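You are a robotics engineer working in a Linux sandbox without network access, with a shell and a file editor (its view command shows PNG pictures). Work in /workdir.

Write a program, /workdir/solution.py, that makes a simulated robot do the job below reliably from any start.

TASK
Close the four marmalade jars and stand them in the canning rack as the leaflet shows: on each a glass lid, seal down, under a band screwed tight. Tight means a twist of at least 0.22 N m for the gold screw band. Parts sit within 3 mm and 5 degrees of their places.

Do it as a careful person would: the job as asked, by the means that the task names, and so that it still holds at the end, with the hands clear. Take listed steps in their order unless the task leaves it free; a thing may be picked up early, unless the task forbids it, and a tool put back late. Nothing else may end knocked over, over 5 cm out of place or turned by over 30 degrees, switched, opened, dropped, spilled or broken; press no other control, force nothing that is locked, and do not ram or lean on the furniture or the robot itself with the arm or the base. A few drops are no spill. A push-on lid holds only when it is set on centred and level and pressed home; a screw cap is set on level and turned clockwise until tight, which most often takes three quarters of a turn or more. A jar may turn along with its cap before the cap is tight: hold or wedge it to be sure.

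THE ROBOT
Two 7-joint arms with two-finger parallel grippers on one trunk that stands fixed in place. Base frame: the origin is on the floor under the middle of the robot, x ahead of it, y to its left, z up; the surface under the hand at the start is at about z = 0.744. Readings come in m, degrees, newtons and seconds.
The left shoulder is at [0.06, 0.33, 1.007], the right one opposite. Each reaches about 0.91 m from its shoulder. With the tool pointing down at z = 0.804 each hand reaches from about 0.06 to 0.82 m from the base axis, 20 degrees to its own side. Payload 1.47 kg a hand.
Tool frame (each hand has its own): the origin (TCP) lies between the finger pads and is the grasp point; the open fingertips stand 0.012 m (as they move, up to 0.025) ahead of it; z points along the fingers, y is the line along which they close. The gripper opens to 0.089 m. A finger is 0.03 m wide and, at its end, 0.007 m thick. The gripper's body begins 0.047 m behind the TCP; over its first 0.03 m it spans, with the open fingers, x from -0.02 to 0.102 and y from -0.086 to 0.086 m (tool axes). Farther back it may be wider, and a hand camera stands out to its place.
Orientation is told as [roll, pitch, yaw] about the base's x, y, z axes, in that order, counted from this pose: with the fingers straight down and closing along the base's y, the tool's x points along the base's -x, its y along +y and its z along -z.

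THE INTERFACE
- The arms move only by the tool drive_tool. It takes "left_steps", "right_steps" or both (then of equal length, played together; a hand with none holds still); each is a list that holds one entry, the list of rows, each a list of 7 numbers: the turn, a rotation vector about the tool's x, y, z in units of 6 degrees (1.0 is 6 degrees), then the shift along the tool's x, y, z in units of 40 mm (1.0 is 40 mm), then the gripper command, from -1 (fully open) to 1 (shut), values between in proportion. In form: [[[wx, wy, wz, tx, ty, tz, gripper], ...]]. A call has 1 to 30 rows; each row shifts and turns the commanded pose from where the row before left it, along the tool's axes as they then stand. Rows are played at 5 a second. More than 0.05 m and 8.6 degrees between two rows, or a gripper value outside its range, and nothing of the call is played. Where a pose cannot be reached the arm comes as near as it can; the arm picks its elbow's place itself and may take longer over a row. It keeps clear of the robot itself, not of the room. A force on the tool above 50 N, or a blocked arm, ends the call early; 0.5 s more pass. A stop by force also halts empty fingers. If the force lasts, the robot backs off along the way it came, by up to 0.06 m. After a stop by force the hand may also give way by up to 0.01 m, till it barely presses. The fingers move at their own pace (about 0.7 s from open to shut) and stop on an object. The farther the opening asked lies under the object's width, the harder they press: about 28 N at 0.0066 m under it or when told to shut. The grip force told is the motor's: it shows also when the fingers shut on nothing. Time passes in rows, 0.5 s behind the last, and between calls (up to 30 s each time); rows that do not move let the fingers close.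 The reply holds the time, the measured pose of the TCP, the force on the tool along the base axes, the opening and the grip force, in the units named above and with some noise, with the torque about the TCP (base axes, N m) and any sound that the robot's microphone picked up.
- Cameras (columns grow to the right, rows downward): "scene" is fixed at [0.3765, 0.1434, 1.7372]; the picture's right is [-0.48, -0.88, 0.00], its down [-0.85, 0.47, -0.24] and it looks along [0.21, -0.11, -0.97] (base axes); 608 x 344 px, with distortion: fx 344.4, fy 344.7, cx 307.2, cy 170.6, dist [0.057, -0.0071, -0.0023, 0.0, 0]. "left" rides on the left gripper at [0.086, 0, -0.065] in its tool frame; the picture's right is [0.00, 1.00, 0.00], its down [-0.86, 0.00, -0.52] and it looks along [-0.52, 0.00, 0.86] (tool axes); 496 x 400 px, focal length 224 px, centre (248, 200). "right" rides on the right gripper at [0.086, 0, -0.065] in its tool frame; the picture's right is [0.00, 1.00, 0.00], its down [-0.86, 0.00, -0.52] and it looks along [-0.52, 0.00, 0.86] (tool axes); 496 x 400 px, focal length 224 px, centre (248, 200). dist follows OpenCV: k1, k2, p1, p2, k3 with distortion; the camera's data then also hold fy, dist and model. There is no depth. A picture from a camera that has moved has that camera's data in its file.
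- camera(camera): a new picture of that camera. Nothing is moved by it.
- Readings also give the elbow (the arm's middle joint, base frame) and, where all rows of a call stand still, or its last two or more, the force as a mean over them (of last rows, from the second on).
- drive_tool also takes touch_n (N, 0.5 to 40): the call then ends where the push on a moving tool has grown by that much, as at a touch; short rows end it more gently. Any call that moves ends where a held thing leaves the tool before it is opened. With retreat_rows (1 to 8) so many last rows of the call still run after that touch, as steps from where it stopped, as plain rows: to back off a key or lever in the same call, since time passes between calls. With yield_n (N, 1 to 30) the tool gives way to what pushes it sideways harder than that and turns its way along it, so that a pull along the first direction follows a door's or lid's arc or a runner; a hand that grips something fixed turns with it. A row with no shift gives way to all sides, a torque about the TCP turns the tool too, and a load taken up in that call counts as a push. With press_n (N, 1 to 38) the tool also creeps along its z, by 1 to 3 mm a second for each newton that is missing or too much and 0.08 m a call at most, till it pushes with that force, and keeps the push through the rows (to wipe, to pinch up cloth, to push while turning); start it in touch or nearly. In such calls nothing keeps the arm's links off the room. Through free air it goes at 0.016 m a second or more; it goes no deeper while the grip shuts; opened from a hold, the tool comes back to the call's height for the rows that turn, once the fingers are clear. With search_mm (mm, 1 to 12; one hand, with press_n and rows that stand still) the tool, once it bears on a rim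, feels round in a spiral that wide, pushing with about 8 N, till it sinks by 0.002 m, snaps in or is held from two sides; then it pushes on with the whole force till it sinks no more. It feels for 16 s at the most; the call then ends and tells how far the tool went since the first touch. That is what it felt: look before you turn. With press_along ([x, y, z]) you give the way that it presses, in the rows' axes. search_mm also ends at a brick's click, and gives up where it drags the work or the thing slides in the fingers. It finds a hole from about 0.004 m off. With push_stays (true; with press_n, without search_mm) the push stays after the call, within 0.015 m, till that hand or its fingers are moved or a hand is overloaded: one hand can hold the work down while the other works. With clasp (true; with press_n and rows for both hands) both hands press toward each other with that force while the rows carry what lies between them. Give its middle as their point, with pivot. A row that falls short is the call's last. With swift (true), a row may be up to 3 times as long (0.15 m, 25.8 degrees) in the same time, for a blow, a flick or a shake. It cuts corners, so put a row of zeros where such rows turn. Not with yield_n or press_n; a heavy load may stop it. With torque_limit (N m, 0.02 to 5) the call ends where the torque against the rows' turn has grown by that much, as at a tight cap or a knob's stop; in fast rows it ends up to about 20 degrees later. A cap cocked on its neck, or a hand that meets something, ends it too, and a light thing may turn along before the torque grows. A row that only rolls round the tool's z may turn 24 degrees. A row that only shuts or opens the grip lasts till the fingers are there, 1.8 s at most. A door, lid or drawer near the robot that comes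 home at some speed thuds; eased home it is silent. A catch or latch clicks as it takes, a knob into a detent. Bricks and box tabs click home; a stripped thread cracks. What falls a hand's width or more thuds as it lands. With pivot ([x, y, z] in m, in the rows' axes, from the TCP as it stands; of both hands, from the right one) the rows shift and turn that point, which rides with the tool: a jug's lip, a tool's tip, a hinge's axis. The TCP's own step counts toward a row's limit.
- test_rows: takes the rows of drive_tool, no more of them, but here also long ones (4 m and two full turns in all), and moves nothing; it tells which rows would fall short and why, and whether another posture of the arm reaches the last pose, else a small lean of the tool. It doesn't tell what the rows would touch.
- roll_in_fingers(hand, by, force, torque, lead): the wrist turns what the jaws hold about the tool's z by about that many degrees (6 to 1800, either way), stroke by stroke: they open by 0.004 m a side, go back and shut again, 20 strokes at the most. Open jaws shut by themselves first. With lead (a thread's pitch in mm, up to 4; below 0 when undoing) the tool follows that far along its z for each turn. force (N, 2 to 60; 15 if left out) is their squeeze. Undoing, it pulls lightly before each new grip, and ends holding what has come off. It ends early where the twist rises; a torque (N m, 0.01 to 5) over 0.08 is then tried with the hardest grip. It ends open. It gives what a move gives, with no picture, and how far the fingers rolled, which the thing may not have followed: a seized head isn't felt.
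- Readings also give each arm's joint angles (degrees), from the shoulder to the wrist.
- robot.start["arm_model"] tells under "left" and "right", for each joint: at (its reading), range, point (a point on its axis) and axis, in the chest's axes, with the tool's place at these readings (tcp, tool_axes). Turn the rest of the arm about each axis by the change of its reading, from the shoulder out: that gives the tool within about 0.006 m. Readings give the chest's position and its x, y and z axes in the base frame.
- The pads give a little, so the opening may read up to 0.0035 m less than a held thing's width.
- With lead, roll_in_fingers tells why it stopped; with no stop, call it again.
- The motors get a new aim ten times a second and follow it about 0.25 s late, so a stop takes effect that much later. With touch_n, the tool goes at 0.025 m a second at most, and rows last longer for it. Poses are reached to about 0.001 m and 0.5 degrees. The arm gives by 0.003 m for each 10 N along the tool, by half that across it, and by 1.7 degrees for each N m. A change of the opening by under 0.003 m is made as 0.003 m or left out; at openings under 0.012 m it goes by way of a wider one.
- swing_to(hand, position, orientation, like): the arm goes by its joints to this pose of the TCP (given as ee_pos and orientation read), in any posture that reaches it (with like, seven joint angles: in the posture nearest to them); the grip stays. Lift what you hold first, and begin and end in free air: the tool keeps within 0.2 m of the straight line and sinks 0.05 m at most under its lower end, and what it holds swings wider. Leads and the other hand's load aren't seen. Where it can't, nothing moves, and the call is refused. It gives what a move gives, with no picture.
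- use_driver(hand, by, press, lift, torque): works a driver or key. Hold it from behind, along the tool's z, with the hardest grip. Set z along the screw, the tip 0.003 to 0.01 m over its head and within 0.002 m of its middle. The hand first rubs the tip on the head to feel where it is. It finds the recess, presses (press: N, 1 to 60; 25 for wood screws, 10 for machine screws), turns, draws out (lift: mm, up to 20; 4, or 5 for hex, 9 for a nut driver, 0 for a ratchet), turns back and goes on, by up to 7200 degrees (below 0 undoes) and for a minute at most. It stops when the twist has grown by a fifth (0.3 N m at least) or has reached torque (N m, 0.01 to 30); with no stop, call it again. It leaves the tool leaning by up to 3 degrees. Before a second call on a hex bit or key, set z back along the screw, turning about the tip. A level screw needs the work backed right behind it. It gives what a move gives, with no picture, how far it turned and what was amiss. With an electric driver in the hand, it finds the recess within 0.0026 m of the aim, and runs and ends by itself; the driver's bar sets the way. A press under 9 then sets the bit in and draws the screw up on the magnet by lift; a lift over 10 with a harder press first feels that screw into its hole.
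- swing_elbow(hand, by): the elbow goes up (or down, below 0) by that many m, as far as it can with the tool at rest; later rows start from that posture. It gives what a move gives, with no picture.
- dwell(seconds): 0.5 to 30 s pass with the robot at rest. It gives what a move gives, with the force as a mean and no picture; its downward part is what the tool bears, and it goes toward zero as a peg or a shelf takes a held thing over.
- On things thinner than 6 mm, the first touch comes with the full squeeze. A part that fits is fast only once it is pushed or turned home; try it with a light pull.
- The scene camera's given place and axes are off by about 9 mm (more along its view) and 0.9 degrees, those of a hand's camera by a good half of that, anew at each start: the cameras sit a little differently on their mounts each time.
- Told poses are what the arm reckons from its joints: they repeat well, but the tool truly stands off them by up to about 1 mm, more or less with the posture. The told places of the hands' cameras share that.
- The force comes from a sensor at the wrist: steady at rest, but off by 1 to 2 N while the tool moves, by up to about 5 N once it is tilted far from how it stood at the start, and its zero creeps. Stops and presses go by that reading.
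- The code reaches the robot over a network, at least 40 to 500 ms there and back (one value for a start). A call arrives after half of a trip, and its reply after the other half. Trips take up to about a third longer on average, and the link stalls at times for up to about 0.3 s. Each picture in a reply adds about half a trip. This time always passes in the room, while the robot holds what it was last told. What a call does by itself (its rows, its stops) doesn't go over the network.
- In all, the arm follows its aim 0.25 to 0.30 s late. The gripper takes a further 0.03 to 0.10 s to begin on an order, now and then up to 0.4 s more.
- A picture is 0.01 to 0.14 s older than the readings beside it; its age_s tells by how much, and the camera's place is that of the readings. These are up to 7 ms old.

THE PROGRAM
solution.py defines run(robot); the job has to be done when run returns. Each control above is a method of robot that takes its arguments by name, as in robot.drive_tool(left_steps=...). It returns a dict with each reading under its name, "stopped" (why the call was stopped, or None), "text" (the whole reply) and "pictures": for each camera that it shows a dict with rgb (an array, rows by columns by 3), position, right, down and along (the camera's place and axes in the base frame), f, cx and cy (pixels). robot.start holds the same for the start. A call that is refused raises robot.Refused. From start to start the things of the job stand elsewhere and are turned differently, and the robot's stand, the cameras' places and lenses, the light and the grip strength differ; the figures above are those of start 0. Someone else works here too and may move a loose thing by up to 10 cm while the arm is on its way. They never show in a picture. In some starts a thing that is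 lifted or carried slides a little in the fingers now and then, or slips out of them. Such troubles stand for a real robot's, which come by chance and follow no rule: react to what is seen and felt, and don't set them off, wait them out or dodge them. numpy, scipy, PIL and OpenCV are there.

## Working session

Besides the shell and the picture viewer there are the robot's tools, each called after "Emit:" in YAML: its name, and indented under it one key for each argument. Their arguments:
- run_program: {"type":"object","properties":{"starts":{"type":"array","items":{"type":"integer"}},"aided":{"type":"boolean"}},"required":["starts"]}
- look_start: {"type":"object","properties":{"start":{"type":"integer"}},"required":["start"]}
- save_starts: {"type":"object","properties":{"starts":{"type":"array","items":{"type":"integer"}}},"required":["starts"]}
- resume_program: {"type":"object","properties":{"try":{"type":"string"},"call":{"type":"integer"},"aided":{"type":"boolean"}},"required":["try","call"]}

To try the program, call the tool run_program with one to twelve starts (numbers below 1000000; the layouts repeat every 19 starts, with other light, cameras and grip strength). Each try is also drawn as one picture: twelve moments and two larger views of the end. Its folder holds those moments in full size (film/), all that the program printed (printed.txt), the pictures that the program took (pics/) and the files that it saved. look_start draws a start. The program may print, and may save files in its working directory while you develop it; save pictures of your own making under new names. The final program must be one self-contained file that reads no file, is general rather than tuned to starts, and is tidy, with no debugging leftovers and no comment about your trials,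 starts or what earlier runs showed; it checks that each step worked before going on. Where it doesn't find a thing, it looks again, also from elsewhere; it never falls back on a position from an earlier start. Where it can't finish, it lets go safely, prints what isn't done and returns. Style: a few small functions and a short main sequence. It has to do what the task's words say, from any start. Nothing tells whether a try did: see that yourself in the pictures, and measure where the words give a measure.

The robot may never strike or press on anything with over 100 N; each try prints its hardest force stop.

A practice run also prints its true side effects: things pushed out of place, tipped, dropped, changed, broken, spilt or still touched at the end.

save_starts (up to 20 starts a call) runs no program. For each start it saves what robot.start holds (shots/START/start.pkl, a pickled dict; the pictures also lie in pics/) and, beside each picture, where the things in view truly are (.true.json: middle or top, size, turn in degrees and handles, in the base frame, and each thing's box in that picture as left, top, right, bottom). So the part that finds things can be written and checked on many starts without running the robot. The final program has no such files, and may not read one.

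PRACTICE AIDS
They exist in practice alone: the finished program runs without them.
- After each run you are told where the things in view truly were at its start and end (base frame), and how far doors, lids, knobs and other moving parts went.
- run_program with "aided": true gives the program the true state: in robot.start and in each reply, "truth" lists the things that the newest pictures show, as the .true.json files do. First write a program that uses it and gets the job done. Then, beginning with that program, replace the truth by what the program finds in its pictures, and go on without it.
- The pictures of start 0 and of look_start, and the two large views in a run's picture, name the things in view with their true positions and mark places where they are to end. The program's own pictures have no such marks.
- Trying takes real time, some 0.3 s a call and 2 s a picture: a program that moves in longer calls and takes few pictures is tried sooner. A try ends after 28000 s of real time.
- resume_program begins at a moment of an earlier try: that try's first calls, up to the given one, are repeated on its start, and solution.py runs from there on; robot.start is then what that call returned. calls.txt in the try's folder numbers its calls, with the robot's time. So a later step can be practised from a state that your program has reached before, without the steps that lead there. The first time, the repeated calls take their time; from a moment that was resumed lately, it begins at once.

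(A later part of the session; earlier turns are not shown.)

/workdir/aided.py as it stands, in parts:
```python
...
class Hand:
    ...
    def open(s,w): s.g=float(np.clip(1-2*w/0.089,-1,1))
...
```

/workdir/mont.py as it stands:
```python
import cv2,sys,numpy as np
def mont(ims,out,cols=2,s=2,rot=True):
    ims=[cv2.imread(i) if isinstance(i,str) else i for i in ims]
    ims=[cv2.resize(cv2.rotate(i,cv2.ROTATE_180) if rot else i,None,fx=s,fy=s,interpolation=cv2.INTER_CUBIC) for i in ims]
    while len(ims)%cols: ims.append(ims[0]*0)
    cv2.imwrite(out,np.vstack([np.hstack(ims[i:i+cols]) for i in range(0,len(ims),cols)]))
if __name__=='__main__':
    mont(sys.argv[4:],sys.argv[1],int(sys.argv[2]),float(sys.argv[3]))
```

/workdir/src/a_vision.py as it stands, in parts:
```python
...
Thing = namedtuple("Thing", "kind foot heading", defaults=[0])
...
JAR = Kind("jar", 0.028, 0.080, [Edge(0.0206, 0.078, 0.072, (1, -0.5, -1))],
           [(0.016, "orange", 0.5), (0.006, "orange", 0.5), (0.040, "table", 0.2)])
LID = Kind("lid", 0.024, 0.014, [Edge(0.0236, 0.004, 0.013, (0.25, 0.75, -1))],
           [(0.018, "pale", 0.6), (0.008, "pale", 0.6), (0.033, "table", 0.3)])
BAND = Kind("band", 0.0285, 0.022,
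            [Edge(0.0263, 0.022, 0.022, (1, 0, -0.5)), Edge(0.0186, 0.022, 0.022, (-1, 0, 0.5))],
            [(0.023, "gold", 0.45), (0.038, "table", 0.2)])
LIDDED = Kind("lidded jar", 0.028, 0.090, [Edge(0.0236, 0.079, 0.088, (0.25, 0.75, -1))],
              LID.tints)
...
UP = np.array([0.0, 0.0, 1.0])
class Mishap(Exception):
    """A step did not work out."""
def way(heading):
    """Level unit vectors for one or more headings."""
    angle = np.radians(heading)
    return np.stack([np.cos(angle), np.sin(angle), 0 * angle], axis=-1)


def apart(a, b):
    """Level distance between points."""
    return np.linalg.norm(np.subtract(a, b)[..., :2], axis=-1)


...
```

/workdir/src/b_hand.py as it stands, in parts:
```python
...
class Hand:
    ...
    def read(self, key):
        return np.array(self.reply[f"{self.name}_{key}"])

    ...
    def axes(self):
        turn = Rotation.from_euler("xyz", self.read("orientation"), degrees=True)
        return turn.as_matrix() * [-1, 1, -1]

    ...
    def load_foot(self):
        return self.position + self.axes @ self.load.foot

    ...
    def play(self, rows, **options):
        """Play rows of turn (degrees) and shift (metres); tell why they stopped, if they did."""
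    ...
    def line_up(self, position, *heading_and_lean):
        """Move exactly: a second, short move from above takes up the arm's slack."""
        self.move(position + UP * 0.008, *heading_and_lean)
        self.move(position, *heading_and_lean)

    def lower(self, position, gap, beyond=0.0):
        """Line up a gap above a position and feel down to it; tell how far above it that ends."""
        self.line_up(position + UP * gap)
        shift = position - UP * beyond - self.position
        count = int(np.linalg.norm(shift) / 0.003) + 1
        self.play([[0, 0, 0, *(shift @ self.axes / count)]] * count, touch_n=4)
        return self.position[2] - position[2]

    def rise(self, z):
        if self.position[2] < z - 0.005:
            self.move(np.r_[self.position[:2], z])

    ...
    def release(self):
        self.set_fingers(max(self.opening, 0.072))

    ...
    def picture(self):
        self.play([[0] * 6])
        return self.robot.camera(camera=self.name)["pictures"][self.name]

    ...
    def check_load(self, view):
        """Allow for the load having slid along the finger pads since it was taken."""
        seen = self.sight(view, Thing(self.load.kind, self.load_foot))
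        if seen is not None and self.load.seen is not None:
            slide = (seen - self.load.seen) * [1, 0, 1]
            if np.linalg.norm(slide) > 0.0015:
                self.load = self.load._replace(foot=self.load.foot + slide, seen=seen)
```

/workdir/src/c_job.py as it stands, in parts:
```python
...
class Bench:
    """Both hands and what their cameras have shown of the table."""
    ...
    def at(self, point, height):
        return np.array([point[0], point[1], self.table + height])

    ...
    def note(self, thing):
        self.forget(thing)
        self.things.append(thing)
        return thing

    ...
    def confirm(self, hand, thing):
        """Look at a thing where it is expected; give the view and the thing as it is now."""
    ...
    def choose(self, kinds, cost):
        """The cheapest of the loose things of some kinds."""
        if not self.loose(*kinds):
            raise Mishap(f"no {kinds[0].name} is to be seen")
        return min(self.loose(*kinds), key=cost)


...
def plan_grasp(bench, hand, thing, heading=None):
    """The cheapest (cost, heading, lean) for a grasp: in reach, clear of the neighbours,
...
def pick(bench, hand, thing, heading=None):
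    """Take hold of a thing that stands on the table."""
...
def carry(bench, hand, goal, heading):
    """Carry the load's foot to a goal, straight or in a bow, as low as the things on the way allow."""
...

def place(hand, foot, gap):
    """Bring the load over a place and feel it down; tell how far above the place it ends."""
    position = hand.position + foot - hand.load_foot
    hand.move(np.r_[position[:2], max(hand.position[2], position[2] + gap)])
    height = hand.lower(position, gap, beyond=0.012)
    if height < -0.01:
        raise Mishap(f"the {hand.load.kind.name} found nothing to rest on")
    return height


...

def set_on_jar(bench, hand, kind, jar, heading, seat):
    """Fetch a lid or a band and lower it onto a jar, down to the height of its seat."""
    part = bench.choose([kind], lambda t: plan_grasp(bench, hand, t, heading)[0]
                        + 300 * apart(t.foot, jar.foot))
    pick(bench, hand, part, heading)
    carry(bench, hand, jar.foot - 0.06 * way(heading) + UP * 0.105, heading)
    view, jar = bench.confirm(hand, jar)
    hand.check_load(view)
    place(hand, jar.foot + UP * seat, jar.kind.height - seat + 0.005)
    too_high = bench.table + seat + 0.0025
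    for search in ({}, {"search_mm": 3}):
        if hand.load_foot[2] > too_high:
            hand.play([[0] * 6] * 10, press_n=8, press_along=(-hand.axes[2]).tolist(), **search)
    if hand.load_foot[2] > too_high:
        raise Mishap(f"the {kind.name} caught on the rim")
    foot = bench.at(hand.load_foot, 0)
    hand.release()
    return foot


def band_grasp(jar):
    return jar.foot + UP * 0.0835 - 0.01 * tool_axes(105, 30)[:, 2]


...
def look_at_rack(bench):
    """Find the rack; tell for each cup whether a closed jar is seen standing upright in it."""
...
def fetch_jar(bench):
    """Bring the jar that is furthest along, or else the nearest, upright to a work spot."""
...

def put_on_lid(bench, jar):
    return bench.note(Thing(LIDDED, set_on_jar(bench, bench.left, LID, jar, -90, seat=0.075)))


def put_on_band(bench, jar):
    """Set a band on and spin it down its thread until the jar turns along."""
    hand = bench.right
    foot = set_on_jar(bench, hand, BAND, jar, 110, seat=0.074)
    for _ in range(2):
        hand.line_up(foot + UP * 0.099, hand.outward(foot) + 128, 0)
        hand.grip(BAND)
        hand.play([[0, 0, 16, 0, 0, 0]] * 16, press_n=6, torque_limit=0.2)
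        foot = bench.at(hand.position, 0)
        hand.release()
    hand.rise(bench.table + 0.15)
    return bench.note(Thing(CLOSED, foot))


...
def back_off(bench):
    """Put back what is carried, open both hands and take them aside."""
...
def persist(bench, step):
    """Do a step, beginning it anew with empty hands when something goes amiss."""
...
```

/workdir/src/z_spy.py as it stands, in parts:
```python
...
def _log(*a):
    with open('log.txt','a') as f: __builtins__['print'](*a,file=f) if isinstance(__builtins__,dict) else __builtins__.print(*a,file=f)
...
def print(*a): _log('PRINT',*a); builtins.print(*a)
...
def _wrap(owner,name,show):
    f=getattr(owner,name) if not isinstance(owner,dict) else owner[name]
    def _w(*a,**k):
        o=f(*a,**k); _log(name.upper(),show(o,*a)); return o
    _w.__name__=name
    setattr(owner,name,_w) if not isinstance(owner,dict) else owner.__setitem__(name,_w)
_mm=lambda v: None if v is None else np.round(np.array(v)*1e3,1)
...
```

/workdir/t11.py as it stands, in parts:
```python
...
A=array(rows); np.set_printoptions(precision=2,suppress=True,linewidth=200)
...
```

Emit:
run_program:
  starts: [119,120,121,123]
  aided: true

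```text
start 119: the program ran to its end; ended at 1008 s after 621 calls; force stops 0; side effects: none; picture: runs/030_start119/film.png
truly, at the start (base frame, m): canning rack middle [0.674, -0.013, 0.757], turned -93.0 degrees; marmalade jar middle [0.799, 0.281, 0.77], turned -107.0 degrees; glass jar lid middle [0.512, 0.06, 0.737], turned -86.0 degrees; marmalade jar middle [0.741, 0.165, 0.77], turned -130.0 degrees; glass jar lid middle [0.617, 0.188, 0.737], turned -99.0 degrees; marmalade jar middle [0.699, -0.187, 0.77], turned -91.0 degrees; glass jar lid middle [0.43, 0.076, 0.737], turned -100.0 degrees; marmalade jar middle [0.775, -0.281, 0.77], turned -66.0 degrees; glass jar lid middle [0.505, 0.152, 0.737], turned -96.0 degrees; gold screw band middle [0.455, -0.045, 0.741], turned -108.0 degrees; gold screw band middle [0.607, -0.196, 0.741], turned -70.0 degrees; gold screw band middle [0.594, -0.311, 0.741], turned -105.0 degrees; gold screw band middle [0.522, -0.229, 0.741], turned -83.0 degrees
truly, at the end (base frame, m): canning rack middle [0.674, -0.013, 0.757], turned -92.0 degrees; marmalade jar middle [0.627, -0.057, 0.774], turned 90.0 degrees; glass jar lid middle [0.629, 0.036, 0.816], turned 125.0 degrees; marmalade jar middle [0.718, -0.061, 0.774], turned 84.0 degrees; glass jar lid middle [0.627, -0.058, 0.816], turned 138.0 degrees; marmalade jar middle [0.722, 0.031, 0.774], turned 178.0 degrees; glass jar lid middle [0.722, 0.032, 0.816], turned 136.0 degrees; marmalade jar middle [0.629, 0.035, 0.774], turned -150.0 degrees; glass jar lid middle [0.718, -0.062, 0.816], turned 133.0 degrees; gold screw band middle [0.722, 0.031, 0.814], turned 28.0 degrees; gold screw band middle [0.629, 0.035, 0.814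], turned 78.0 degrees; gold screw band middle [0.627, -0.057, 0.814], turned 41.0 degrees; gold screw band middle [0.718, -0.061, 0.814], turned 37.0 degrees
close_next_jar: the jar slipped out of the fingers
close_next_jar: askew
All four jars are closed and stand in the rack.

start 120: the program ran to its end; ended at 1175 s after 653 calls; force stops 0; side effects: none; picture: runs/030_start120/film.png
truly, at the start (base frame, m): canning rack middle [0.71, -0.045, 0.775], turned -96.0 degrees; marmalade jar middle [0.757, 0.239, 0.788], turned -112.0 degrees; glass jar lid middle [0.546, 0.013, 0.755], turned -104.0 degrees; marmalade jar middle [0.781, 0.129, 0.788], turned -124.0 degrees; glass jar lid middle [0.7, 0.14, 0.755], turned -102.0 degrees; marmalade jar middle [0.722, -0.223, 0.788], turned -85.0 degrees; glass jar lid middle [0.563, 0.183, 0.755], turned -102.0 degrees; marmalade jar middle [0.696, -0.349, 0.788], turned -75.0 degrees; glass jar lid middle [0.634, 0.179, 0.755], turned -103.0 degrees; gold screw band middle [0.49, -0.064, 0.759], turned -91.0 degrees; gold screw band middle [0.616, -0.219, 0.759], turned -109.0 degrees; gold screw band middle [0.597, -0.305, 0.759], turned -96.0 degrees; gold screw band middle [0.502, -0.21, 0.759], turned -96.0 degrees
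truly, at the end (base frame, m): canning rack middle [0.71, -0.045, 0.775], turned -96.0 degrees; marmalade jar middle [0.658, -0.086, 0.792], turned 85.0 degrees; glass jar lid middle [0.762, -0.003, 0.834], turned 83.0 degrees; marmalade jar middle [0.752, -0.096, 0.792], turned 84.0 degrees; glass jar lid middle [0.753, -0.096, 0.834], turned 123.0 degrees; marmalade jar middle [0.762, -0.003, 0.792], turned 177.0 degrees; glass jar lid middle [0.669, 0.007, 0.834], turned 84.0 degrees; marmalade jar middle [0.669, 0.007, 0.792], turned -161.0 degrees; glass jar lid middle [0.658, -0.085, 0.834], turned 123.0 degrees; gold screw band middle [0.762, -0.003, 0.831], turned 42.0 degrees; gold screw band middle [0.669, 0.007, 0.831], turned 16.0 degrees; gold screw band middle [0.658, -0.086, 0.831], turned 37.0 degrees; gold screw band middle [0.752, -0.096, 0.831], turned 35.0 degrees
close_next_jar: the lid slipped out of the fingers
close_next_jar: askew
close_next_jar: the jar is not where it was
All four jars are closed and stand in the rack.

start 121: the program ran to its end; ended at 1756 s after 1057 calls; force stops 0; side effects: yd band4 on the floor; picture: runs/030_start121/film.png
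truly, at the start (base frame, m): canning rack middle [0.697, -0.007, 0.762], turned -93.0 degrees; marmalade jar middle [0.858, 0.235, 0.774], turned -106.0 degrees; glass jar lid middle [0.515, 0.027, 0.741], turned -93.0 degrees; marmalade jar middle [0.745, 0.174, 0.774], turned -116.0 degrees; glass jar lid middle [0.632, 0.177, 0.741], turned -84.0 degrees; marmalade jar middle [0.765, -0.2, 0.774], turned -80.0 degrees; glass jar lid middle [0.538, 0.18, 0.741], turned -64.0 degrees; marmalade jar middle [0.793, -0.3, 0.774], turned -62.0 degrees; glass jar lid middle [0.749, 0.272, 0.741], turned -128.0 degrees; gold screw band middle [0.531, -0.051, 0.745], turned -82.0 degrees; gold screw band middle [0.668, -0.194, 0.745], turned -77.0 degrees; gold screw band middle [0.625, -0.307, 0.745], turned -114.0 degrees; gold screw band middle [0.567, -0.18, 0.745], turned -79.0 degrees
truly, at the end (base frame, m): canning rack middle [0.697, -0.007, 0.762], turned -93.0 degrees; marmalade jar middle [0.389, 0.0, 0.774], turned -145.0 degrees; glass jar lid middle [0.745, 0.038, 0.82], turned -97.0 degrees; marmalade jar middle [0.745, 0.038, 0.778], turned -156.0 degrees; glass jar lid middle [0.652, 0.042, 0.82], turned 151.0 degrees; marmalade jar middle [0.742, -0.054, 0.778], turned -180.0 degrees; glass jar lid middle [0.743, -0.054, 0.82], turned 170.0 degrees; marmalade jar middle [0.652, 0.042, 0.778], turned -139.0 degrees; glass jar lid middle [0.389, 0.0, 0.816], turned -123.0 degrees; gold screw band middle [0.652, 0.042, 0.818], turned 137.0 degrees; gold screw band middle [0.742, -0.054, 0.818], turned 67.0 degrees; gold screw band middle [0.745, 0.038, 0.818], turned 14.0 degrees
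close_next_jar: the fingers missed the band
close_next_jar: askew
back_off: the band slipped out of the fingers
close_next_jar: no band is to be seen
close_next_jar: no band is to be seen
close_next_jar: no band is to be seen
close_next_jar: no band is to be seen
close_next_jar: no band is to be seen
close_next_jar: no band is to be seen
close_next_jar: no band is to be seen
Not done: 1 of the four jars are not closed and in the rack.

start 123: the program ran to its end; ended at 1044 s after 575 calls; force stops 0; side effects: none; picture: runs/030_start123/film.png
truly, at the start (base frame, m): canning rack middle [0.69, 0.023, 0.771], turned -96.0 degrees; marmalade jar middle [0.727, 0.338, 0.784], turned -80.0 degrees; glass jar lid middle [0.52, 0.077, 0.751], turned -103.0 degrees; marmalade jar middle [0.774, 0.225, 0.784], turned -125.0 degrees; glass jar lid middle [0.674, 0.193, 0.751], turned -85.0 degrees; marmalade jar middle [0.784, -0.17, 0.784], turned -83.0 degrees; glass jar lid middle [0.55, 0.241, 0.751], turned -121.0 degrees; marmalade jar middle [0.723, -0.268, 0.784], turned -104.0 degrees; glass jar lid middle [0.63, 0.29, 0.751], turned -94.0 degrees; gold screw band middle [0.515, -0.038, 0.755], turned -87.0 degrees; gold screw band middle [0.654, -0.156, 0.755], turned -110.0 degrees; gold screw band middle [0.623, -0.282, 0.755], turned -111.0 degrees; gold screw band middle [0.53, -0.165, 0.755], turned -117.0 degrees
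truly, at the end (base frame, m): canning rack middle [0.69, 0.023, 0.771], turned -96.0 degrees; marmalade jar middle [0.638, -0.018, 0.788], turned 101.0 degrees; glass jar lid middle [0.742, 0.064, 0.83], turned 93.0 degrees; marmalade jar middle [0.648, 0.075, 0.788], turned 70.0 degrees; glass jar lid middle [0.648, 0.075, 0.83], turned 148.0 degrees; marmalade jar middle [0.731, -0.029, 0.788], turned -179.0 degrees; glass jar lid middle [0.73, -0.029, 0.83], turned 105.0 degrees; marmalade jar middle [0.742, 0.064, 0.788], turned 164.0 degrees; glass jar lid middle [0.639, -0.018, 0.83], turned 135.0 degrees; gold screw band middle [0.731, -0.029, 0.828], turned 97.0 degrees; gold screw band middle [0.648, 0.075, 0.828], turned 29.0 degrees; gold screw band middle [0.638, -0.018, 0.828], turned 16.0 degrees; gold screw band middle [0.742, 0.064, 0.828], turned 16.0 degrees
close_next_jar: askew
All four jars are closed and stand in the rack.
```

```bash
cd /workdir; ls runs | tail -5; for s in 119 120 121 123; do echo == $s; grep -nE "^QUAL|^PRINT" runs/030_start$s/log.txt | uniq | cut -c1-120 | head -16; done
```

```text
029_start141
030_start119
030_start120
030_start121
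030_start123
== 119
108:QUAL lid 0 0.2 0.8 1.02 [0.  0.5 0. ]
133:QUAL band 0 -0.3 0.92 1.008 [ 0.6 -1.2  0. ]
218:PRINT close_next_jar: the jar slipped out of the fingers
288:QUAL lid 0 0.2 0.88 1.02 [-0.   1.2  0. ]
313:QUAL band 0.0032 13.5 0.28 1.068 [ 0.3 -0.7  0. ]
314:PRINT close_next_jar: askew
367:QUAL band 0 5.4 0.73 1.024 [ 0.3 -0.9  0. ]
478:QUAL lid 0 0.5 0.9 1.019 [-0.1  0.7  0. ]
503:QUAL band -0.0032 -0.5 0.92 1.011 [ 0.2 -1.3  0. ]
622:QUAL lid 0 0.0 0.75 1.03 [-0.1  1.5  0. ]
647:QUAL band 0 -0.2 0.92 1.002 [ 0.3 -0.7  0. ]
718:PRINT All four jars are closed and stand in the rack.
== 120
108:QUAL lid 0 -0.1 0.77 1.025 [0.6 1.5 0. ]
133:QUAL band 0 0.1 0.95 1.008 [ 0.4 -0.6  0. ]
236:PRINT close_next_jar: the lid slipped out of the fingers
282:QUAL lid 0 0.2 0.83 1.02 [0.1 1.1 0. ]
307:QUAL band 0.0032 2.2 0.23 1.092 [ 0.9 -1.1  0. ]
308:PRINT close_next_jar: askew
358:QUAL band 0 -0.3 0.96 1.011 [ 0.3 -1.1  0. ]
435:PRINT close_next_jar: the jar is not where it was
506:QUAL lid 0 -0.1 0.77 1.027 [0.4 1.8 0. ]
531:QUAL band -0.0032 4.4 0.99 1.009 [ 0.5 -0.3  0. ]
643:QUAL lid 0 -0.0 0.78 1.026 [0.4 1.8 0. ]
668:QUAL band 0 -0.3 0.97 1.011 [ 0.6 -0.8  0. ]
751:PRINT All four jars are closed and stand in the rack.
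== 121
104:QUAL lid 0 2.5 0.83 1.016 [-0.1  1.8  0. ]
130:QUAL band 0 3.3 0.34 1.058 [0.1 0.3 0. ]
142:PRINT close_next_jar: the fingers missed the band
216:QUAL band 0.0032 10.0 0.31 0.979 [ 1.1 -5.4  0. ]
217:PRINT close_next_jar: askew
222:PRINT back_off: the band slipped out of the fingers
296:QUAL band 0 -0.7 0.84 1.019 [0.1 0.2 0. ]
447:QUAL lid 0 -0.3 0.85 1.029 [0.  1.9 0. ]
472:QUAL band -0.0032 4.1 0.7 1.01 [ 0.9 -2.4  0. ]
630:QUAL lid 0 1.1 0.87 1.013 [-0.1  1.2  0. ]
655:QUAL band 0 -0.2 0.85 1.018 [ 0.2 -1.   0. ]
827:QUAL lid 0 -0.1 0.82 1.023 [0.3 1.  0. ]
829:PRINT close_next_jar: no band is to be seen
882:PRINT close_next_jar: no band is to be seen
935:PRINT close_next_jar: no band is to be seen
988:PRINT close_next_jar: no band is to be seen
== 123
108:QUAL lid 0 0.3 0.82 1.02 [0.1 0.7 0. ]
133:QUAL band 0 0.0 0.93 1.007 [ 0.2 -0.6  0. ]
243:QUAL lid 0 0.4 0.83 1.016 [0.1 0.5 0. ]
268:QUAL band 0.0032 13.2 0.72 1.035 [ 0.4 -1.1  0. ]
388:QUAL lid 0 0.2 0.85 1.021 [0.2 1.6 0. ]
413:QUAL band 0 -0.4 0.93 1.009 [ 0.8 -1.7  0. ]
526:QUAL lid 0 0.2 0.83 1.021 [0.2 0.7 0. ]
551:QUAL band -0.0032 4.4 0.44 0.976 [ 0.3 -0.7  0. ]
552:PRINT close_next_jar: askew
597:QUAL band 0 -0.4 0.94 1.008 [ 0.5 -0.5  0. ]
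666:PRINT All four jars are closed and stand in the rack.
```

```bash
cd /workdir && sed -n '86,146p' runs/030_start121/log.txt | sed -E 's/ ey \S+ \[[^]]*\]//; s/put_on_//; s/set_on_jar.//' | cut -c1-230; echo ...; sed -n '204,226p' runs/030_start121/log.txt | sed -E 's/ ey \S+ \[[^]]*\]//; s/put_on_//; s/set_on_jar.//' | cut -c1-230; grep CALIB runs/030_start121/log.txt
```

```text
l 159.3 lid.pick.reach_down.lower.line_up.move [0.5156, 0.0278, 0.7837] [-0.3, -0.2, 116.4] F [0.2, -0.4, -0.2] Tz 0.0 0.01 w 0.0615  
l 160.6 lid.pick.reach_down.lower.line_up.move [0.5152, 0.0273, 0.7753] [0.3, 0.0, 116.4] F [-0.1, 0.0, -0.2] Tz 0.02 0.01 w 0.0615  
l 162.2 lid.pick.reach_down.lower [0.5147, 0.0279, 0.761] [0.4, 0.0, 116.4] F [0.0, -0.3, 0.0] Tz 0.0 0.01 w 0.0615  
l 163.1 lid.pick.take [0.5148, 0.0279, 0.7613] [0.3, 0.0, 116.4] F [-0.1, -0.2, -0.1] Tz 0.0 0.01 w 0.0615  
LOOK 22 lid.pick.take (' lid', [0.515, 0.027, 0.741], -93.0, 0) ('band', [0.531, -0.051, 0.745], -82.0, 0)
l 165.0 lid.pick.take.grip.set_fingers [0.5147, 0.0279, 0.7613] [0.3, 0.0, 116.4] F [-0.1, -0.1, -0.2] Tz 0.0 0.01 w 0.0476  
SIGHT ('lid', array([-0. , -0.4, 27. ]), None, None)
l 167.9 lid.carry [0.3878, 0.0602, 0.8664] [-0.2, -0.1, 89.9] F [-0.1, -0.2, -0.8] Tz 0.01 0.01 w 0.0476  
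l 168.7 lid.confirm [0.3882, 0.0603, 0.8661] [-0.2, -0.1, 90.0] F [0.0, 0.0, -0.7] Tz 0.01 0.01 w 0.0476  
LOOK 23 lid.confirm (' lid', [0.388, 0.06, 0.846], -119.0, 0) (' jar', [0.389, -0.001, 0.774], -148.0, 0)
SIGHT ('lid', array([ 1.1, -0. , 25.9]), array([ 0.1, -0. , 28.4]), array([-0. , -0.4, 27. ]))
l 170.9 lid.place.place.move [0.3887, 0.0006, 0.8658] [-0.2, -0.1, 89.9] F [0.1, -0.2, -0.9] Tz 0.0 0.01 w 0.0476  
l 172.1 lid.place.place.lower.line_up.move [0.3892, 0.0019, 0.8531] [0.3, -0.2, 90.0] F [-0.2, -0.3, -0.6] Tz -0.01 0.01 w 0.0476  
l 173.4 lid.place.place.lower.line_up.move [0.3893, 0.0015, 0.8446] [-0.2, -0.1, 90.0] F [0.0, -0.3, -0.3] Tz 0.0 0.01 w 0.0476  
l 175.1 lid.place.place.lower [0.3897, 0.0007, 0.8377] [-0.2, -0.1, 90.0] F [-0.4, -0.4, 0.2] Tz 0.01 0.01 w 0.0476 stopped in row 5 (left hand): the force on the tool changed by as much as was asked 
PLACE ('lid', np.float64(2.5), array([3.892e+02, 1.000e-01, 8.079e+02]), array([ 0.6, -0.6,  2.5]))
l 175.9 lid.place [0.3894, 0.0014, 0.838] [-0.2, 0.0, 90.0] F [-0.2, -1.5, 0.0] Tz 0.01 0.0 w 0.0476  
LOOK 24 lid.place (' lid', [0.389, 0.001, 0.818], -119.0, 0) (' jar', [0.389, 0.0, 0.775], -148.0, 0)
QUAL lid 0 2.5 0.83 1.016 [-0.1  1.8  0. ]
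l 178.7 lid.[0.3896, 0.0007, 0.8375] [0.0, 0.0, 89.9] F [-1.9, 0.0, 5.7] Tz 0.01 0.01 w 0.0476  
l 180.2 lid.release.set_fingers [0.3894, 0.0008, 0.8374] [0.0, 0.0, 89.9] F [0.2, -0.2, -0.2] Tz 0.01 0.01 w 0.0717  
l 181.7 band.pick.make_room.rest.rise.move [0.3895, 0.0017, 0.9096] [0.0, 0.1, 89.9] F [-0.1, -0.1, -0.5] Tz -0.01 0.01 w 0.0717  
l 183.5 band.pick.make_room.rest [0.5, 0.3011, 0.9324] [0.3, -0.1, -180.0] F [0.1, -0.3, -0.2] Tz 0.0 0.02 w 0.0717  
r 187.9 band.pick.move [0.5688, -0.1815, 0.8679] [-0.1, 0.0, -73.4] F [0.2, 0.3, -0.1] Tz 0.0 0.01 w 0.0707  
r 188.8 band.pick.confirm [0.5688, -0.1814, 0.8678] [-0.1, 0.0, -73.4] F [0.3, 0.2, 0.3] Tz 0.0 0.01 w 0.0707  
LOOK 25 band.pick.confirm ('band', [0.567, -0.18, 0.745], -79.0, 0)
r 190.8 band.pick.reach_down.lower.line_up.move [0.5668, -0.18, 0.79] [-0.1, 0.0, -73.4] F [-0.1, 0.2, 0.0] Tz 0.0 0.01 w 0.0707  
r 192.0 band.pick.reach_down.lower.line_up.move [0.5671, -0.1791, 0.7824] [-0.1, 0.0, -73.4] F [0.4, -0.1, 0.5] Tz 0.0 0.01 w 0.0707  
r 194.2 band.pick.reach_down.lower [0.5671, -0.1789, 0.7601] [-0.1, 0.0, -73.4] F [0.2, 0.0, 0.1] Tz -0.01 0.02 w 0.0707  
r 195.1 band.pick.take [0.5669, -0.179, 0.76] [-0.1, 0.0, -73.4] F [0.3, 0.1, 0.1] Tz -0.01 0.02 w 0.0707  
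LOOK 26 band.pick.take ('band', [0.567, -0.18, 0.745], -79.0, 0)
r 197.0 band.pick.take.grip.set_fingers [0.567, -0.1789, 0.7601] [-0.1, 0.0, -73.4] F [0.2, 0.1, 0.3] Tz -0.01 0.02 w 0.0564  
SIGHT ('band', array([-0.3, -0.3, 26.1]), None, None)
r 200.7 band.carry [0.4096, -0.0564, 0.8675] [0.2, 0.1, -70.2] F [0.1, -0.2, -0.1] Tz -0.01 0.01 w 0.0564  
r 201.5 band.confirm [0.4097, -0.0566, 0.8675] [0.2, 0.1, -70.2] F [0.2, 0.1, -0.2] Tz 0.0 0.02 w 0.0564  
LOOK 27 band.confirm (' lid', [0.389, 0.0, 0.816], -120.0, 0) (' jar', [0.389, -0.001, 0.774], -148.0, 0) ('band', [0.41, -0.057, 0.853], -76.0, 0)
SIGHT ('band', array([ 0.5, -0.1, 25.8]), array([-0.4, -0. , 27.2]), array([-0.3, -0.3, 26.1]))
r 204.3 band.place.place.move [0.3884, 0.0025, 0.867] [0.2, 0.1, -70.1] F [0.5, -0.1, -0.3] Tz -0.01 0.01 w 0.0564  
r 205.5 band.place.place.lower.line_up.move [0.3891, 0.0008, 0.8634] [0.2, 0.1, -70.2] F [0.6, -0.1, 0.1] Tz -0.01 0.03 w 0.0564  
r 206.8 band.place.place.lower.line_up.move [0.3884, 0.0021, 0.8551] [-0.5, -0.1, -70.2] F [0.3, 0.0, 0.3] Tz 0.0 0.02 w 0.0564  
r 209.2 band.place.place.lower [0.389, 0.0021, 0.8374] [-0.5, -0.1, -70.2] F [-0.1, -0.1, -0.2] Tz 0.0 0.01 w 0.0564 stopped in row 9 (right hand): the force on the tool changed by as much as was asked 
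PLACE ('band', np.float64(3.3), array([388.9,   1.4, 806.9]), array([-0. ,  0.2,  3.3]))
r 210.0 band.place [0.3892, 0.0022, 0.8377] [-0.5, -0.1, -70.2] F [0.3, -0.3, -0.2] Tz 0.0 0.01 w 0.0564  
LOOK 28 band.place (' lid', [0.389, 0.0, 0.816], -120.0, 0) (' jar', [0.389, -0.001, 0.774], -148.0, 0) ('band', [0.389, 0.002, 0.823], -76.0, 7)
QUAL band 0 3.3 0.34 1.058 [0.1 0.3 0. ]
r 212.8 band.[0.3892, 0.0023, 0.8364] [-0.5, -0.1, -70.2] F [-1.0, -3.1, 7.9] Tz 0.0 0.01 w 0.0564  
r 214.5 band.release.set_fingers [0.3891, 0.0022, 0.8364] [-0.5, -0.1, -70.2] F [0.6, -0.3, 0.3] Tz 0.0 0.0 w 0.0717  
r 217.1 band.line_up.move [0.3886, 0.0015, 0.8359] [0.1, -0.2, -6.8] F [0.5, -0.4, 0.2] Tz 0.0 0.02 w 0.0717  
r 218.3 band.line_up.move [0.3887, 0.002, 0.8325] [0.1, -0.2, -6.9] F [0.2, -0.5, 0.4] Tz 0.0 0.02 w 0.0717  
r 220.1 band.grip.set_fingers [0.3895, 0.0019, 0.8327] [0.0, 0.1, -6.8] F [0.2, -1.8, 2.3] Tz 0.01 0.01 w 0.0585  
r 224.0 band [0.3889, 0.0026, 0.8283] [0.0, -0.4, 97.0] F [0.3, 1.4, 3.6] Tz 0.0 0.06 w 0.0561  
r 225.4 band.release.set_fingers [0.3889, 0.0024, 0.8283] [0.0, -0.5, 96.7] F [0.4, 0.2, 0.2] Tz 0.0 0.02 w 0.0721  
r 229.5 band.line_up.move [0.3892, 0.0022, 0.8324] [0.4, -0.5, -126.8] F [0.6, 0.1, 0.2] Tz 0.0 0.01 w 0.0721  
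r 233.3 band.line_up.move [0.3895, 0.0022, 0.8383] [-0.2, -0.1, -6.0] F [0.3, -0.2, 0.3] Tz 0.0 0.01 w 0.0721  ['heard: thud']
r 234.6 band.line_up.move [0.3883, 0.0024, 0.8315] [-0.3, 0.0, -6.5] F [0.1, 0.0, 0.3] Tz 0.0 0.02 w 0.0721  
r 236.3 band.grip.set_fingers [0.3887, 0.0026, 0.8329] [-0.2, -0.1, -6.7] F [0.4, 1.3, 3.1] Tz 0.0 -0.04 w 0.0476  
PRINT close_next_jar: the fingers missed the band
r 237.6 back_off.release.set_fingers [0.3887, 0.0028, 0.8317] [-0.2, -0.1, -6.7] F [0.1, 0.0, 0.2] Tz 0.0 0.02 w 0.0717  
r 239.0 back_off.rest.rise.move [0.3886, 0.0022, 0.9138] [0.1, 0.1, -6.7] F [0.3, -0.1, 0.5] Tz 0.0 0.0 w 0.0717  
r 242.4 back_off.rest [0.5, -0.3001, 0.9331] [0.0, 0.0, -179.9] F [0.5, 0.1, 0.4] Tz 0.0 0.0 w 0.0717  
l 243.2 back_off.release.set_fingers [0.4999, 0.2999, 0.9329] [-0.1, 0.0, -179.9] F [-0.1, -0.3, -0.2] Tz 0.0 0.0 w 0.0717  
...
SIGHT ('band', array([ 0.4, -1. , 25.5]), None, None)
r 343.9 band.carry [0.4085, -0.0529, 0.8676] [-0.2, -0.2, -70.0] F [0.0, 0.3, 0.2] Tz 0.0 0.01 w 0.0564  
r 344.7 band.confirm [0.4088, -0.0531, 0.8676] [-0.2, -0.2, -69.9] F [0.4, 0.1, 0.2] Tz 0.0 0.0 w 0.0564  
LOOK 46 band.confirm (' lid', [0.388, 0.003, 0.816], 34.0, 0) (' jar', [0.388, 0.003, 0.774], -23.0, 0) ('band', [0.409, -0.053, 0.854], -137.0, 0)
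SIGHT ('band', array([ 0.8, -0. , 24.9]), array([-0.2, -0. , 26.9]), array([ 0.4, -1. , 25.5]))
r 347.6 band.place.place.move [0.3873, 0.0068, 0.8679] [0.4, 0.0, -69.9] F [0.5, 0.0, 0.2] Tz 0.0 0.0 w 0.0564  
r 348.8 band.place.place.lower.line_up.move [0.3863, 0.0064, 0.8632] [-0.3, -0.2, -69.9] F [0.5, 0.1, 0.1] Tz 0.0 0.01 w 0.0564  
r 350.1 band.place.place.lower.line_up.move [0.3866, 0.0074, 0.855] [0.3, 0.0, -69.9] F [0.1, -0.2, 0.2] Tz 0.0 0.0 w 0.0564  
r 352.0 band.place.place.lower [0.3875, 0.0075, 0.8438] [0.3, 0.0, -69.9] F [0.3, 0.3, 0.1] Tz 0.0 0.01 w 0.0561 stopped in row 7 (right hand): the force on the tool changed by as much as was asked 
PLACE ('band', np.float64(10.0), array([386.6,   6.5, 806.9]), array([ 1.1,  0.8, 10. ]))
r 352.8 band.place [0.3863, 0.0068, 0.8437] [0.3, 0.0, -69.9] F [0.6, 0.1, -0.2] Tz 0.0 0.01 w 0.0561  
LOOK 47 band.place (' lid', [0.388, 0.004, 0.816], 34.0, 0) (' jar', [0.388, 0.003, 0.774], -23.0, 0) ('band', [0.386, 0.007, 0.83], -142.0, 15)
QUAL band 0.0032 10.0 0.31 0.979 [ 1.1 -5.4  0. ]
PRINT close_next_jar: askew
r 354.5 back_off.put_back.rise.move [0.3864, 0.0076, 0.875] [-0.3, -0.2, -69.9] F [0.3, 0.1, -0.1] Tz 0.0 0.0 w 0.0561  
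r 356.9 back_off.put_back.move [0.5316, -0.0513, 0.8745] [0.1, -0.2, -14.7] F [0.4, -0.1, -0.1] Tz 0.01 0.0 w 0.0547  
r 358.1 back_off.put_back.lower.line_up.move [0.5302, -0.0503, 0.8679] [0.1, -0.3, -14.3] F [0.3, -0.1, 0.4] Tz 0.0 0.02 w 0.0547  
r 359.2 back_off.put_back.lower.line_up.move [0.5316, -0.0514, 0.8595] [0.1, -0.2, -14.3] F [0.7, 0.2, 0.5] Tz 0.0 0.01 w 0.0323 stopped in row 3 (right hand): the held thing left the tool 
PRINT back_off: the band slipped out of the fingers
r 360.7 back_off.release.set_fingers [0.5314, -0.0515, 0.8594] [0.1, -0.2, -14.3] F [0.3, -0.2, 0.3] Tz 0.0 0.01 w 0.0717  
r 362.1 back_off.rest.rise.move [0.5316, -0.0512, 0.9132] [0.1, -0.2, -14.3] F [0.0, 0.4, 0.0] Tz 0.0 0.0 w 0.0717  
r 365.7 back_off.rest [0.4998, -0.3002, 0.9326] [0.0, 0.2, -179.9] F [0.6, 0.5, 0.0] Tz -0.01 0.01 w 0.0717  
l 366.5 back_off.release.set_fingers [0.5001, 0.2999, 0.9331] [0.0, 0.2, 179.9] F [0.1, 0.1, -0.3] Tz 0.0 0.0 w 0.0717  
CALIBRATION [array([ 1.9,  2.4, -2.4,  5.1,  1.2,  5.6]), array([  1.2,  -3.5, -10. ,   2.9,  -2.8,   2.1]), np.float64(732.9)]
```

```bash
cd /workdir && cat shots.py | head -30; ls runs/030_start121 | grep place | head -12
```

```text
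import sys,glob,pickle
from mont import mont
run=glob.glob(f'runs/{sys.argv[1]}*')[0]
ims=[]
for n in sys.argv[4:]:
    d=pickle.load(open(glob.glob(f'{run}/shot_{int(n):03d}*')[0],'rb'))
    ims.append(list(d['r']['pictures'].values())[0]['rgb'][...,::-1].copy())
mont(ims,'v/a.png',int(sys.argv[2]),float(sys.argv[3]))
shot_024_left_putonlid_setonjar_place.pkl
shot_028_right_putonband_setonjar_place.pkl
shot_047_right_putonband_setonjar_place.pkl
shot_066_right_putonband_setonjar_place.pkl
shot_092_left_putonlid_setonjar_place.pkl
shot_096_right_putonband_setonjar_place.pkl
shot_122_left_putonlid_setonjar_place.pkl
shot_126_right_putonband_setonjar_place.pkl
shot_152_left_putonlid_setonjar_place.pkl
```

```bash
cd /workdir && cat >> t11.py <<'E'
print('means',A.mean(0))
for w in (0,0.25,0.5,0.75,1):
    tx=(1-w)*A[:,1]+w*A[:,2]+A[:,5]+A[:,9]; tj=tx+A[:,7]
    print(w,'vs lid',tx.mean().round(2),tx.std().round(2),'vs jar',tj.mean().round(2),tj.std().round(2),np.sort(tj)[[0,1,2,-3,-2,-1]])
tj=A[:,1]+A[:,5]+A[:,9]+A[:,7]; tyj=ty+A[:,8]
print('y vs jar',tyj.mean(),tyj.std())
c=A[:,0]>1.5
print(np.c_[A[c,0],tj[c],tyj[c],np.hypot(tj,tyj)[c]].T); print(np.sort(np.hypot(tj,tyj)[~c])[-12:])
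E
python3 t11.py | tail -16; grep -h -A3 -E "PLACE \('band', np.float64\([3-5]" runs/02[89]_*/log.txt | grep -v release | grep -v line_up | sed -E 's/ ey \S+ \[[^]]*\]//; s/put_on_//' | cut -c1-170 | head -40
```

```text
total x 0.3259103427573201 0.596367705465518 [-1.53 -1.35 -1.1  -0.84  2.12  2.29  2.45  2.75]
total x seen 0.24346242505348792 0.7924584521748339
total x slide 0.17012483085089602 0.826560040927186
total y 0.13646294798636371 0.6894059582312184
means [ 0.41  0.31  0.14  0.3   0.01  0.06  0.1   0.03  0.19  0.05  0.01  0.17 -0.18 -0.89]
0 vs lid 0.42 0.78 vs jar 0.45 0.97 [-2.38 -1.72 -1.53  2.71  2.79  2.89]
0.25 vs lid 0.38 0.74 vs jar 0.41 0.93 [-2.28 -1.89 -1.35  2.54  2.56  2.62]
0.5 vs lid 0.34 0.73 vs jar 0.37 0.91 [-2.18 -2.07 -1.2   2.29  2.34  2.41]
0.75 vs lid 0.3 0.75 vs jar 0.33 0.92 [-2.24 -2.08 -1.52  2.15  2.26  2.27]
1 vs lid 0.26 0.79 vs jar 0.28 0.94 [-2.42 -1.98 -1.85  2.18  2.27  2.32]
y vs jar 0.30602804061009803 0.8339856515713496
[[ 5.    5.2   4.9   4.6   4.9   5.2   4.3   3.7   1.6   4.4   2.2   5.    4.9   4.4   5.    4.5 ]
 [ 1.19  1.39 -0.04  0.83 -0.4  -0.53  0.6   1.16  1.53 -0.2   2.89  1.55  0.18  1.27  0.09 -0.04]
 [ 1.15  1.32  0.91  1.05  0.92  1.15  1.95  0.07  0.88  0.81  1.62  1.69  2.08  0.11  1.03  1.55]
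 [ 1.65  1.92  0.91  1.34  1.01  1.27  2.04  1.16  1.76  0.84  3.31  2.3   2.09  1.27  1.04  1.55]]
[2.03 2.06 2.14 2.19 2.36 2.41 2.47 2.49 2.57 2.75 2.82 2.96]
PLACE ('band', np.float64(5.2), array([406.1,  -1.2, 803.7]), array([0.2, 0.1, 5.2]))
r 444.5 band.set_on_jar [0.4069, -0.0009, 0.8311] [0.0, -0.1, -70.3] F [-1.0, -0.5, 3.1] Tz 0.02 0.0 w 0.0548  
--
PLACE ('band', np.float64(4.3), array([406.1,   1.7, 803.7]), array([0.4, 0.4, 4.3]))
r 822.2 band.set_on_jar [0.4067, 0.0035, 0.8312] [-0.3, -0.1, -70.4] F [-2.5, -2.5, 9.2] Tz -0.01 -0.01 w 0.0562  
--
PLACE ('band', np.float64(3.7), array([384.1,  -1.1, 817.5]), array([-0.3,  0.2,  3.7]))
r 445.7 band.set_on_jar [0.384, 0.0003, 0.8443] [0.0, -0.3, -70.4] F [-2.7, -0.7, 8.8] Tz 0.0 -0.02 w 0.0547  
--
PLACE ('band', np.float64(4.4), array([373.1,   1.4, 810.1]), array([ 0. , -0. ,  4.4]))
r 408.4 band.set_on_jar [0.3741, 0.0028, 0.8378] [-0.3, -0.1, -69.8] F [-0.8, -3.0, 8.2] Tz 0.0 -0.01 w 0.0564  
--
PLACE ('band', np.float64(5.0), array([422.8,  -1.4, 814.8]), array([-0.1, -0.3,  5. ]))
r 196.6 band.set_on_jar [0.4225, -0.0005, 0.8462] [-0.3, -0.1, -70.1] F [-2.1, -2.0, 8.0] Tz 0.0 0.0 w 0.0565  
r 213.3 band.set_on_jar [0.4221, 0.0001, 0.8401] [0.5, 0.7, -68.6] F [-0.7, -2.5, 9.0] Tz 0.0 -0.05 w 0.0561  ['the right tool went since the first touch: [-0.0003, 0.000
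--
PLACE ('band', np.float64(4.9), array([4.220e+02, 5.000e-01, 8.148e+02]), array([ 0.1, -0.1,  4.9]))
r 808.4 band.set_on_jar [0.4227, 0.0006, 0.8408] [0.2, 0.1, -70.0] F [-2.3, -3.1, 6.5] Tz -0.01 0.0 w 0.0567  
--
PLACE ('band', np.float64(4.4), array([382.5,   2.8, 815.6]), array([-0.3,  0.4,  4.4]))
r 493.6 band.set_on_jar [0.3838, 0.0027, 0.8431] [0.2, -0.2, -70.1] F [0.2, -3.0, 8.2] Tz -0.01 0.04 w 0.0557  
--
PLACE ('band', np.float64(5.0), array([3.452e+02, 4.000e-01, 8.112e+02]), array([ 0.3, -0.3,  5. ]))
r 402.4 band.set_on_jar [0.3456, 0.0002, 0.8379] [0.2, 0.2, -70.2] F [-0.1, 1.3, 1.2] Tz -0.01 0.01 w 0.0555  
--
PLACE ('band', np.float64(4.5), array([404.7,   2.4, 804.9]), array([-0. ,  0.3,  4.5]))
r 647.6 band.set_on_jar [0.4047, 0.0032, 0.8327] [-0.2, 0.1, -70.0] F [-2.9, -2.4, 8.8] Tz 0.0 0.0 w 0.0557  
```

```bash
cd /workdir && rm -rf src_v2 && cp -r src src_v2 && python3 - <<'E'
p='src/b_hand.py'; s=open(p).read()
s=s.replace("def lower(self, position, gap, beyond=0.0):","def lower(self, position, gap, beyond=0.0, step=0.003, touch=4):")
s=s.replace("count = int(np.linalg.norm(shift) / 0.003) + 1","count = int(np.linalg.norm(shift) / step) + 1")
s=s.replace("* count, touch_n=4)","* count, touch_n=touch)")
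s=s.replace('''    def rise(self, z):''','''    def bearing(self):
        """Press down lightly, and tell from the torque on which side the load bears."""
        free = self.read("ft_torque")
        self.play([[0] * 6] * 6, press_n=2.5, press_along=(-self.axes[2]).tolist())
        x, y, _ = np.cross(UP, self.read("ft_torque") - free)
        return way(np.degrees(np.arctan2(y, x)))

    def rise(self, z):''')
open(p,'w').write(s)
p='src/c_job.py'; s=open(p).read()
s=s.replace("def place(hand, foot, gap):","def place(hand, foot, gap, **feel):")
s=s.replace("hand.lower(position, gap, beyond=0.012)","hand.lower(position, gap, beyond=0.012, **feel)")
old=s[s.index("def set_on_jar"):s.index("def band_grasp")]
s=s.replace(old,'''def bring_to_jar(bench, hand, kind, jar, heading):
    """Fetch a lid or a band and bring it beside a jar's top; give the jar's foot as seen from there."""
    part = bench.choose([kind], lambda t: plan_grasp(bench, hand, t, heading)[0]
                        + 300 * apart(t.foot, jar.foot))
    pick(bench, hand, part, heading)
    carry(bench, hand, jar.foot - 0.06 * way(heading) + UP * 0.105, heading)
    view, jar = bench.confirm(hand, jar)
    hand.check_load(view)
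    return jar.foot


def seat_band(hand, seat):
    """Feel the held band down over a neck, so gently that it does not tilt in the fingers.
    Where it catches, try again a little toward that side."""
    for _ in range(6):
        if place(hand, seat, 0.021, step=0.0012, touch=2) > 0.0015:
            seat = seat + 0.0012 * hand.bearing()
        if hand.load_foot[2] <= seat[2] + 0.0015:
            return
    raise Mishap("the band caught on the rim")


''')
old=s[s.index("def put_on_lid"):s.index("    for _ in range(2):\n        hand.line_up(foot")]
s=s.replace(old,'''def put_on_lid(bench, jar):
    hand = bench.left
    foot = bring_to_jar(bench, hand, LID, jar, -90)
    if place(hand, foot + UP * 0.075, 0.01) > 0.0035:
        raise Mishap("the lid caught on the rim")
    hand.release()
    return bench.note(Thing(LIDDED, foot))


def put_on_band(bench, jar):
    """Set a band on and spin it down its thread until the jar turns along."""
    hand = bench.right
    seat_band(hand, bring_to_jar(bench, hand, BAND, jar, 110) + UP * 0.074)
    foot = bench.at(hand.load_foot, 0)
    hand.release()
''')
open(p,'w').write(s)
E
cat > src/x_cock.py <<'E'


_wrap(Hand,'bearing',lambda o,h:(np.round(o@h.axes,2),h.read('ft_torque'),_mm(h.load_foot[2])))
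def _job(bench):
    look_at_rack(bench); jar=fetch_jar(bench)
    if jar.kind is JAR: jar=put_on_lid(bench,jar)
    hand=bench.right
    seat=bring_to_jar(bench,hand,BAND,jar,110)+UP*0.074
    while _offs:
        o=_offs.pop(0); _log('OFFSET',o)
        seat_band(hand,seat+hand.axes[:,:2]@o/1e3*[1,1,0]); hand.picture()
_offs=[(0,0),(2,0),(0,2),(-2,0),(0,-2),(3.2,0),(-3.2,0),(0,3.2),(2.5,2.5),(-2,2),(2.5,-1),(2.6,0),(4,0),(0,0)]
def _run(robot):
    bench=Bench(robot); persist(bench,calibrate); persist(bench,_job); bench.right.release(); back_off(bench)
E
./mk z_spy x_cock
```

```text
(no output)
```

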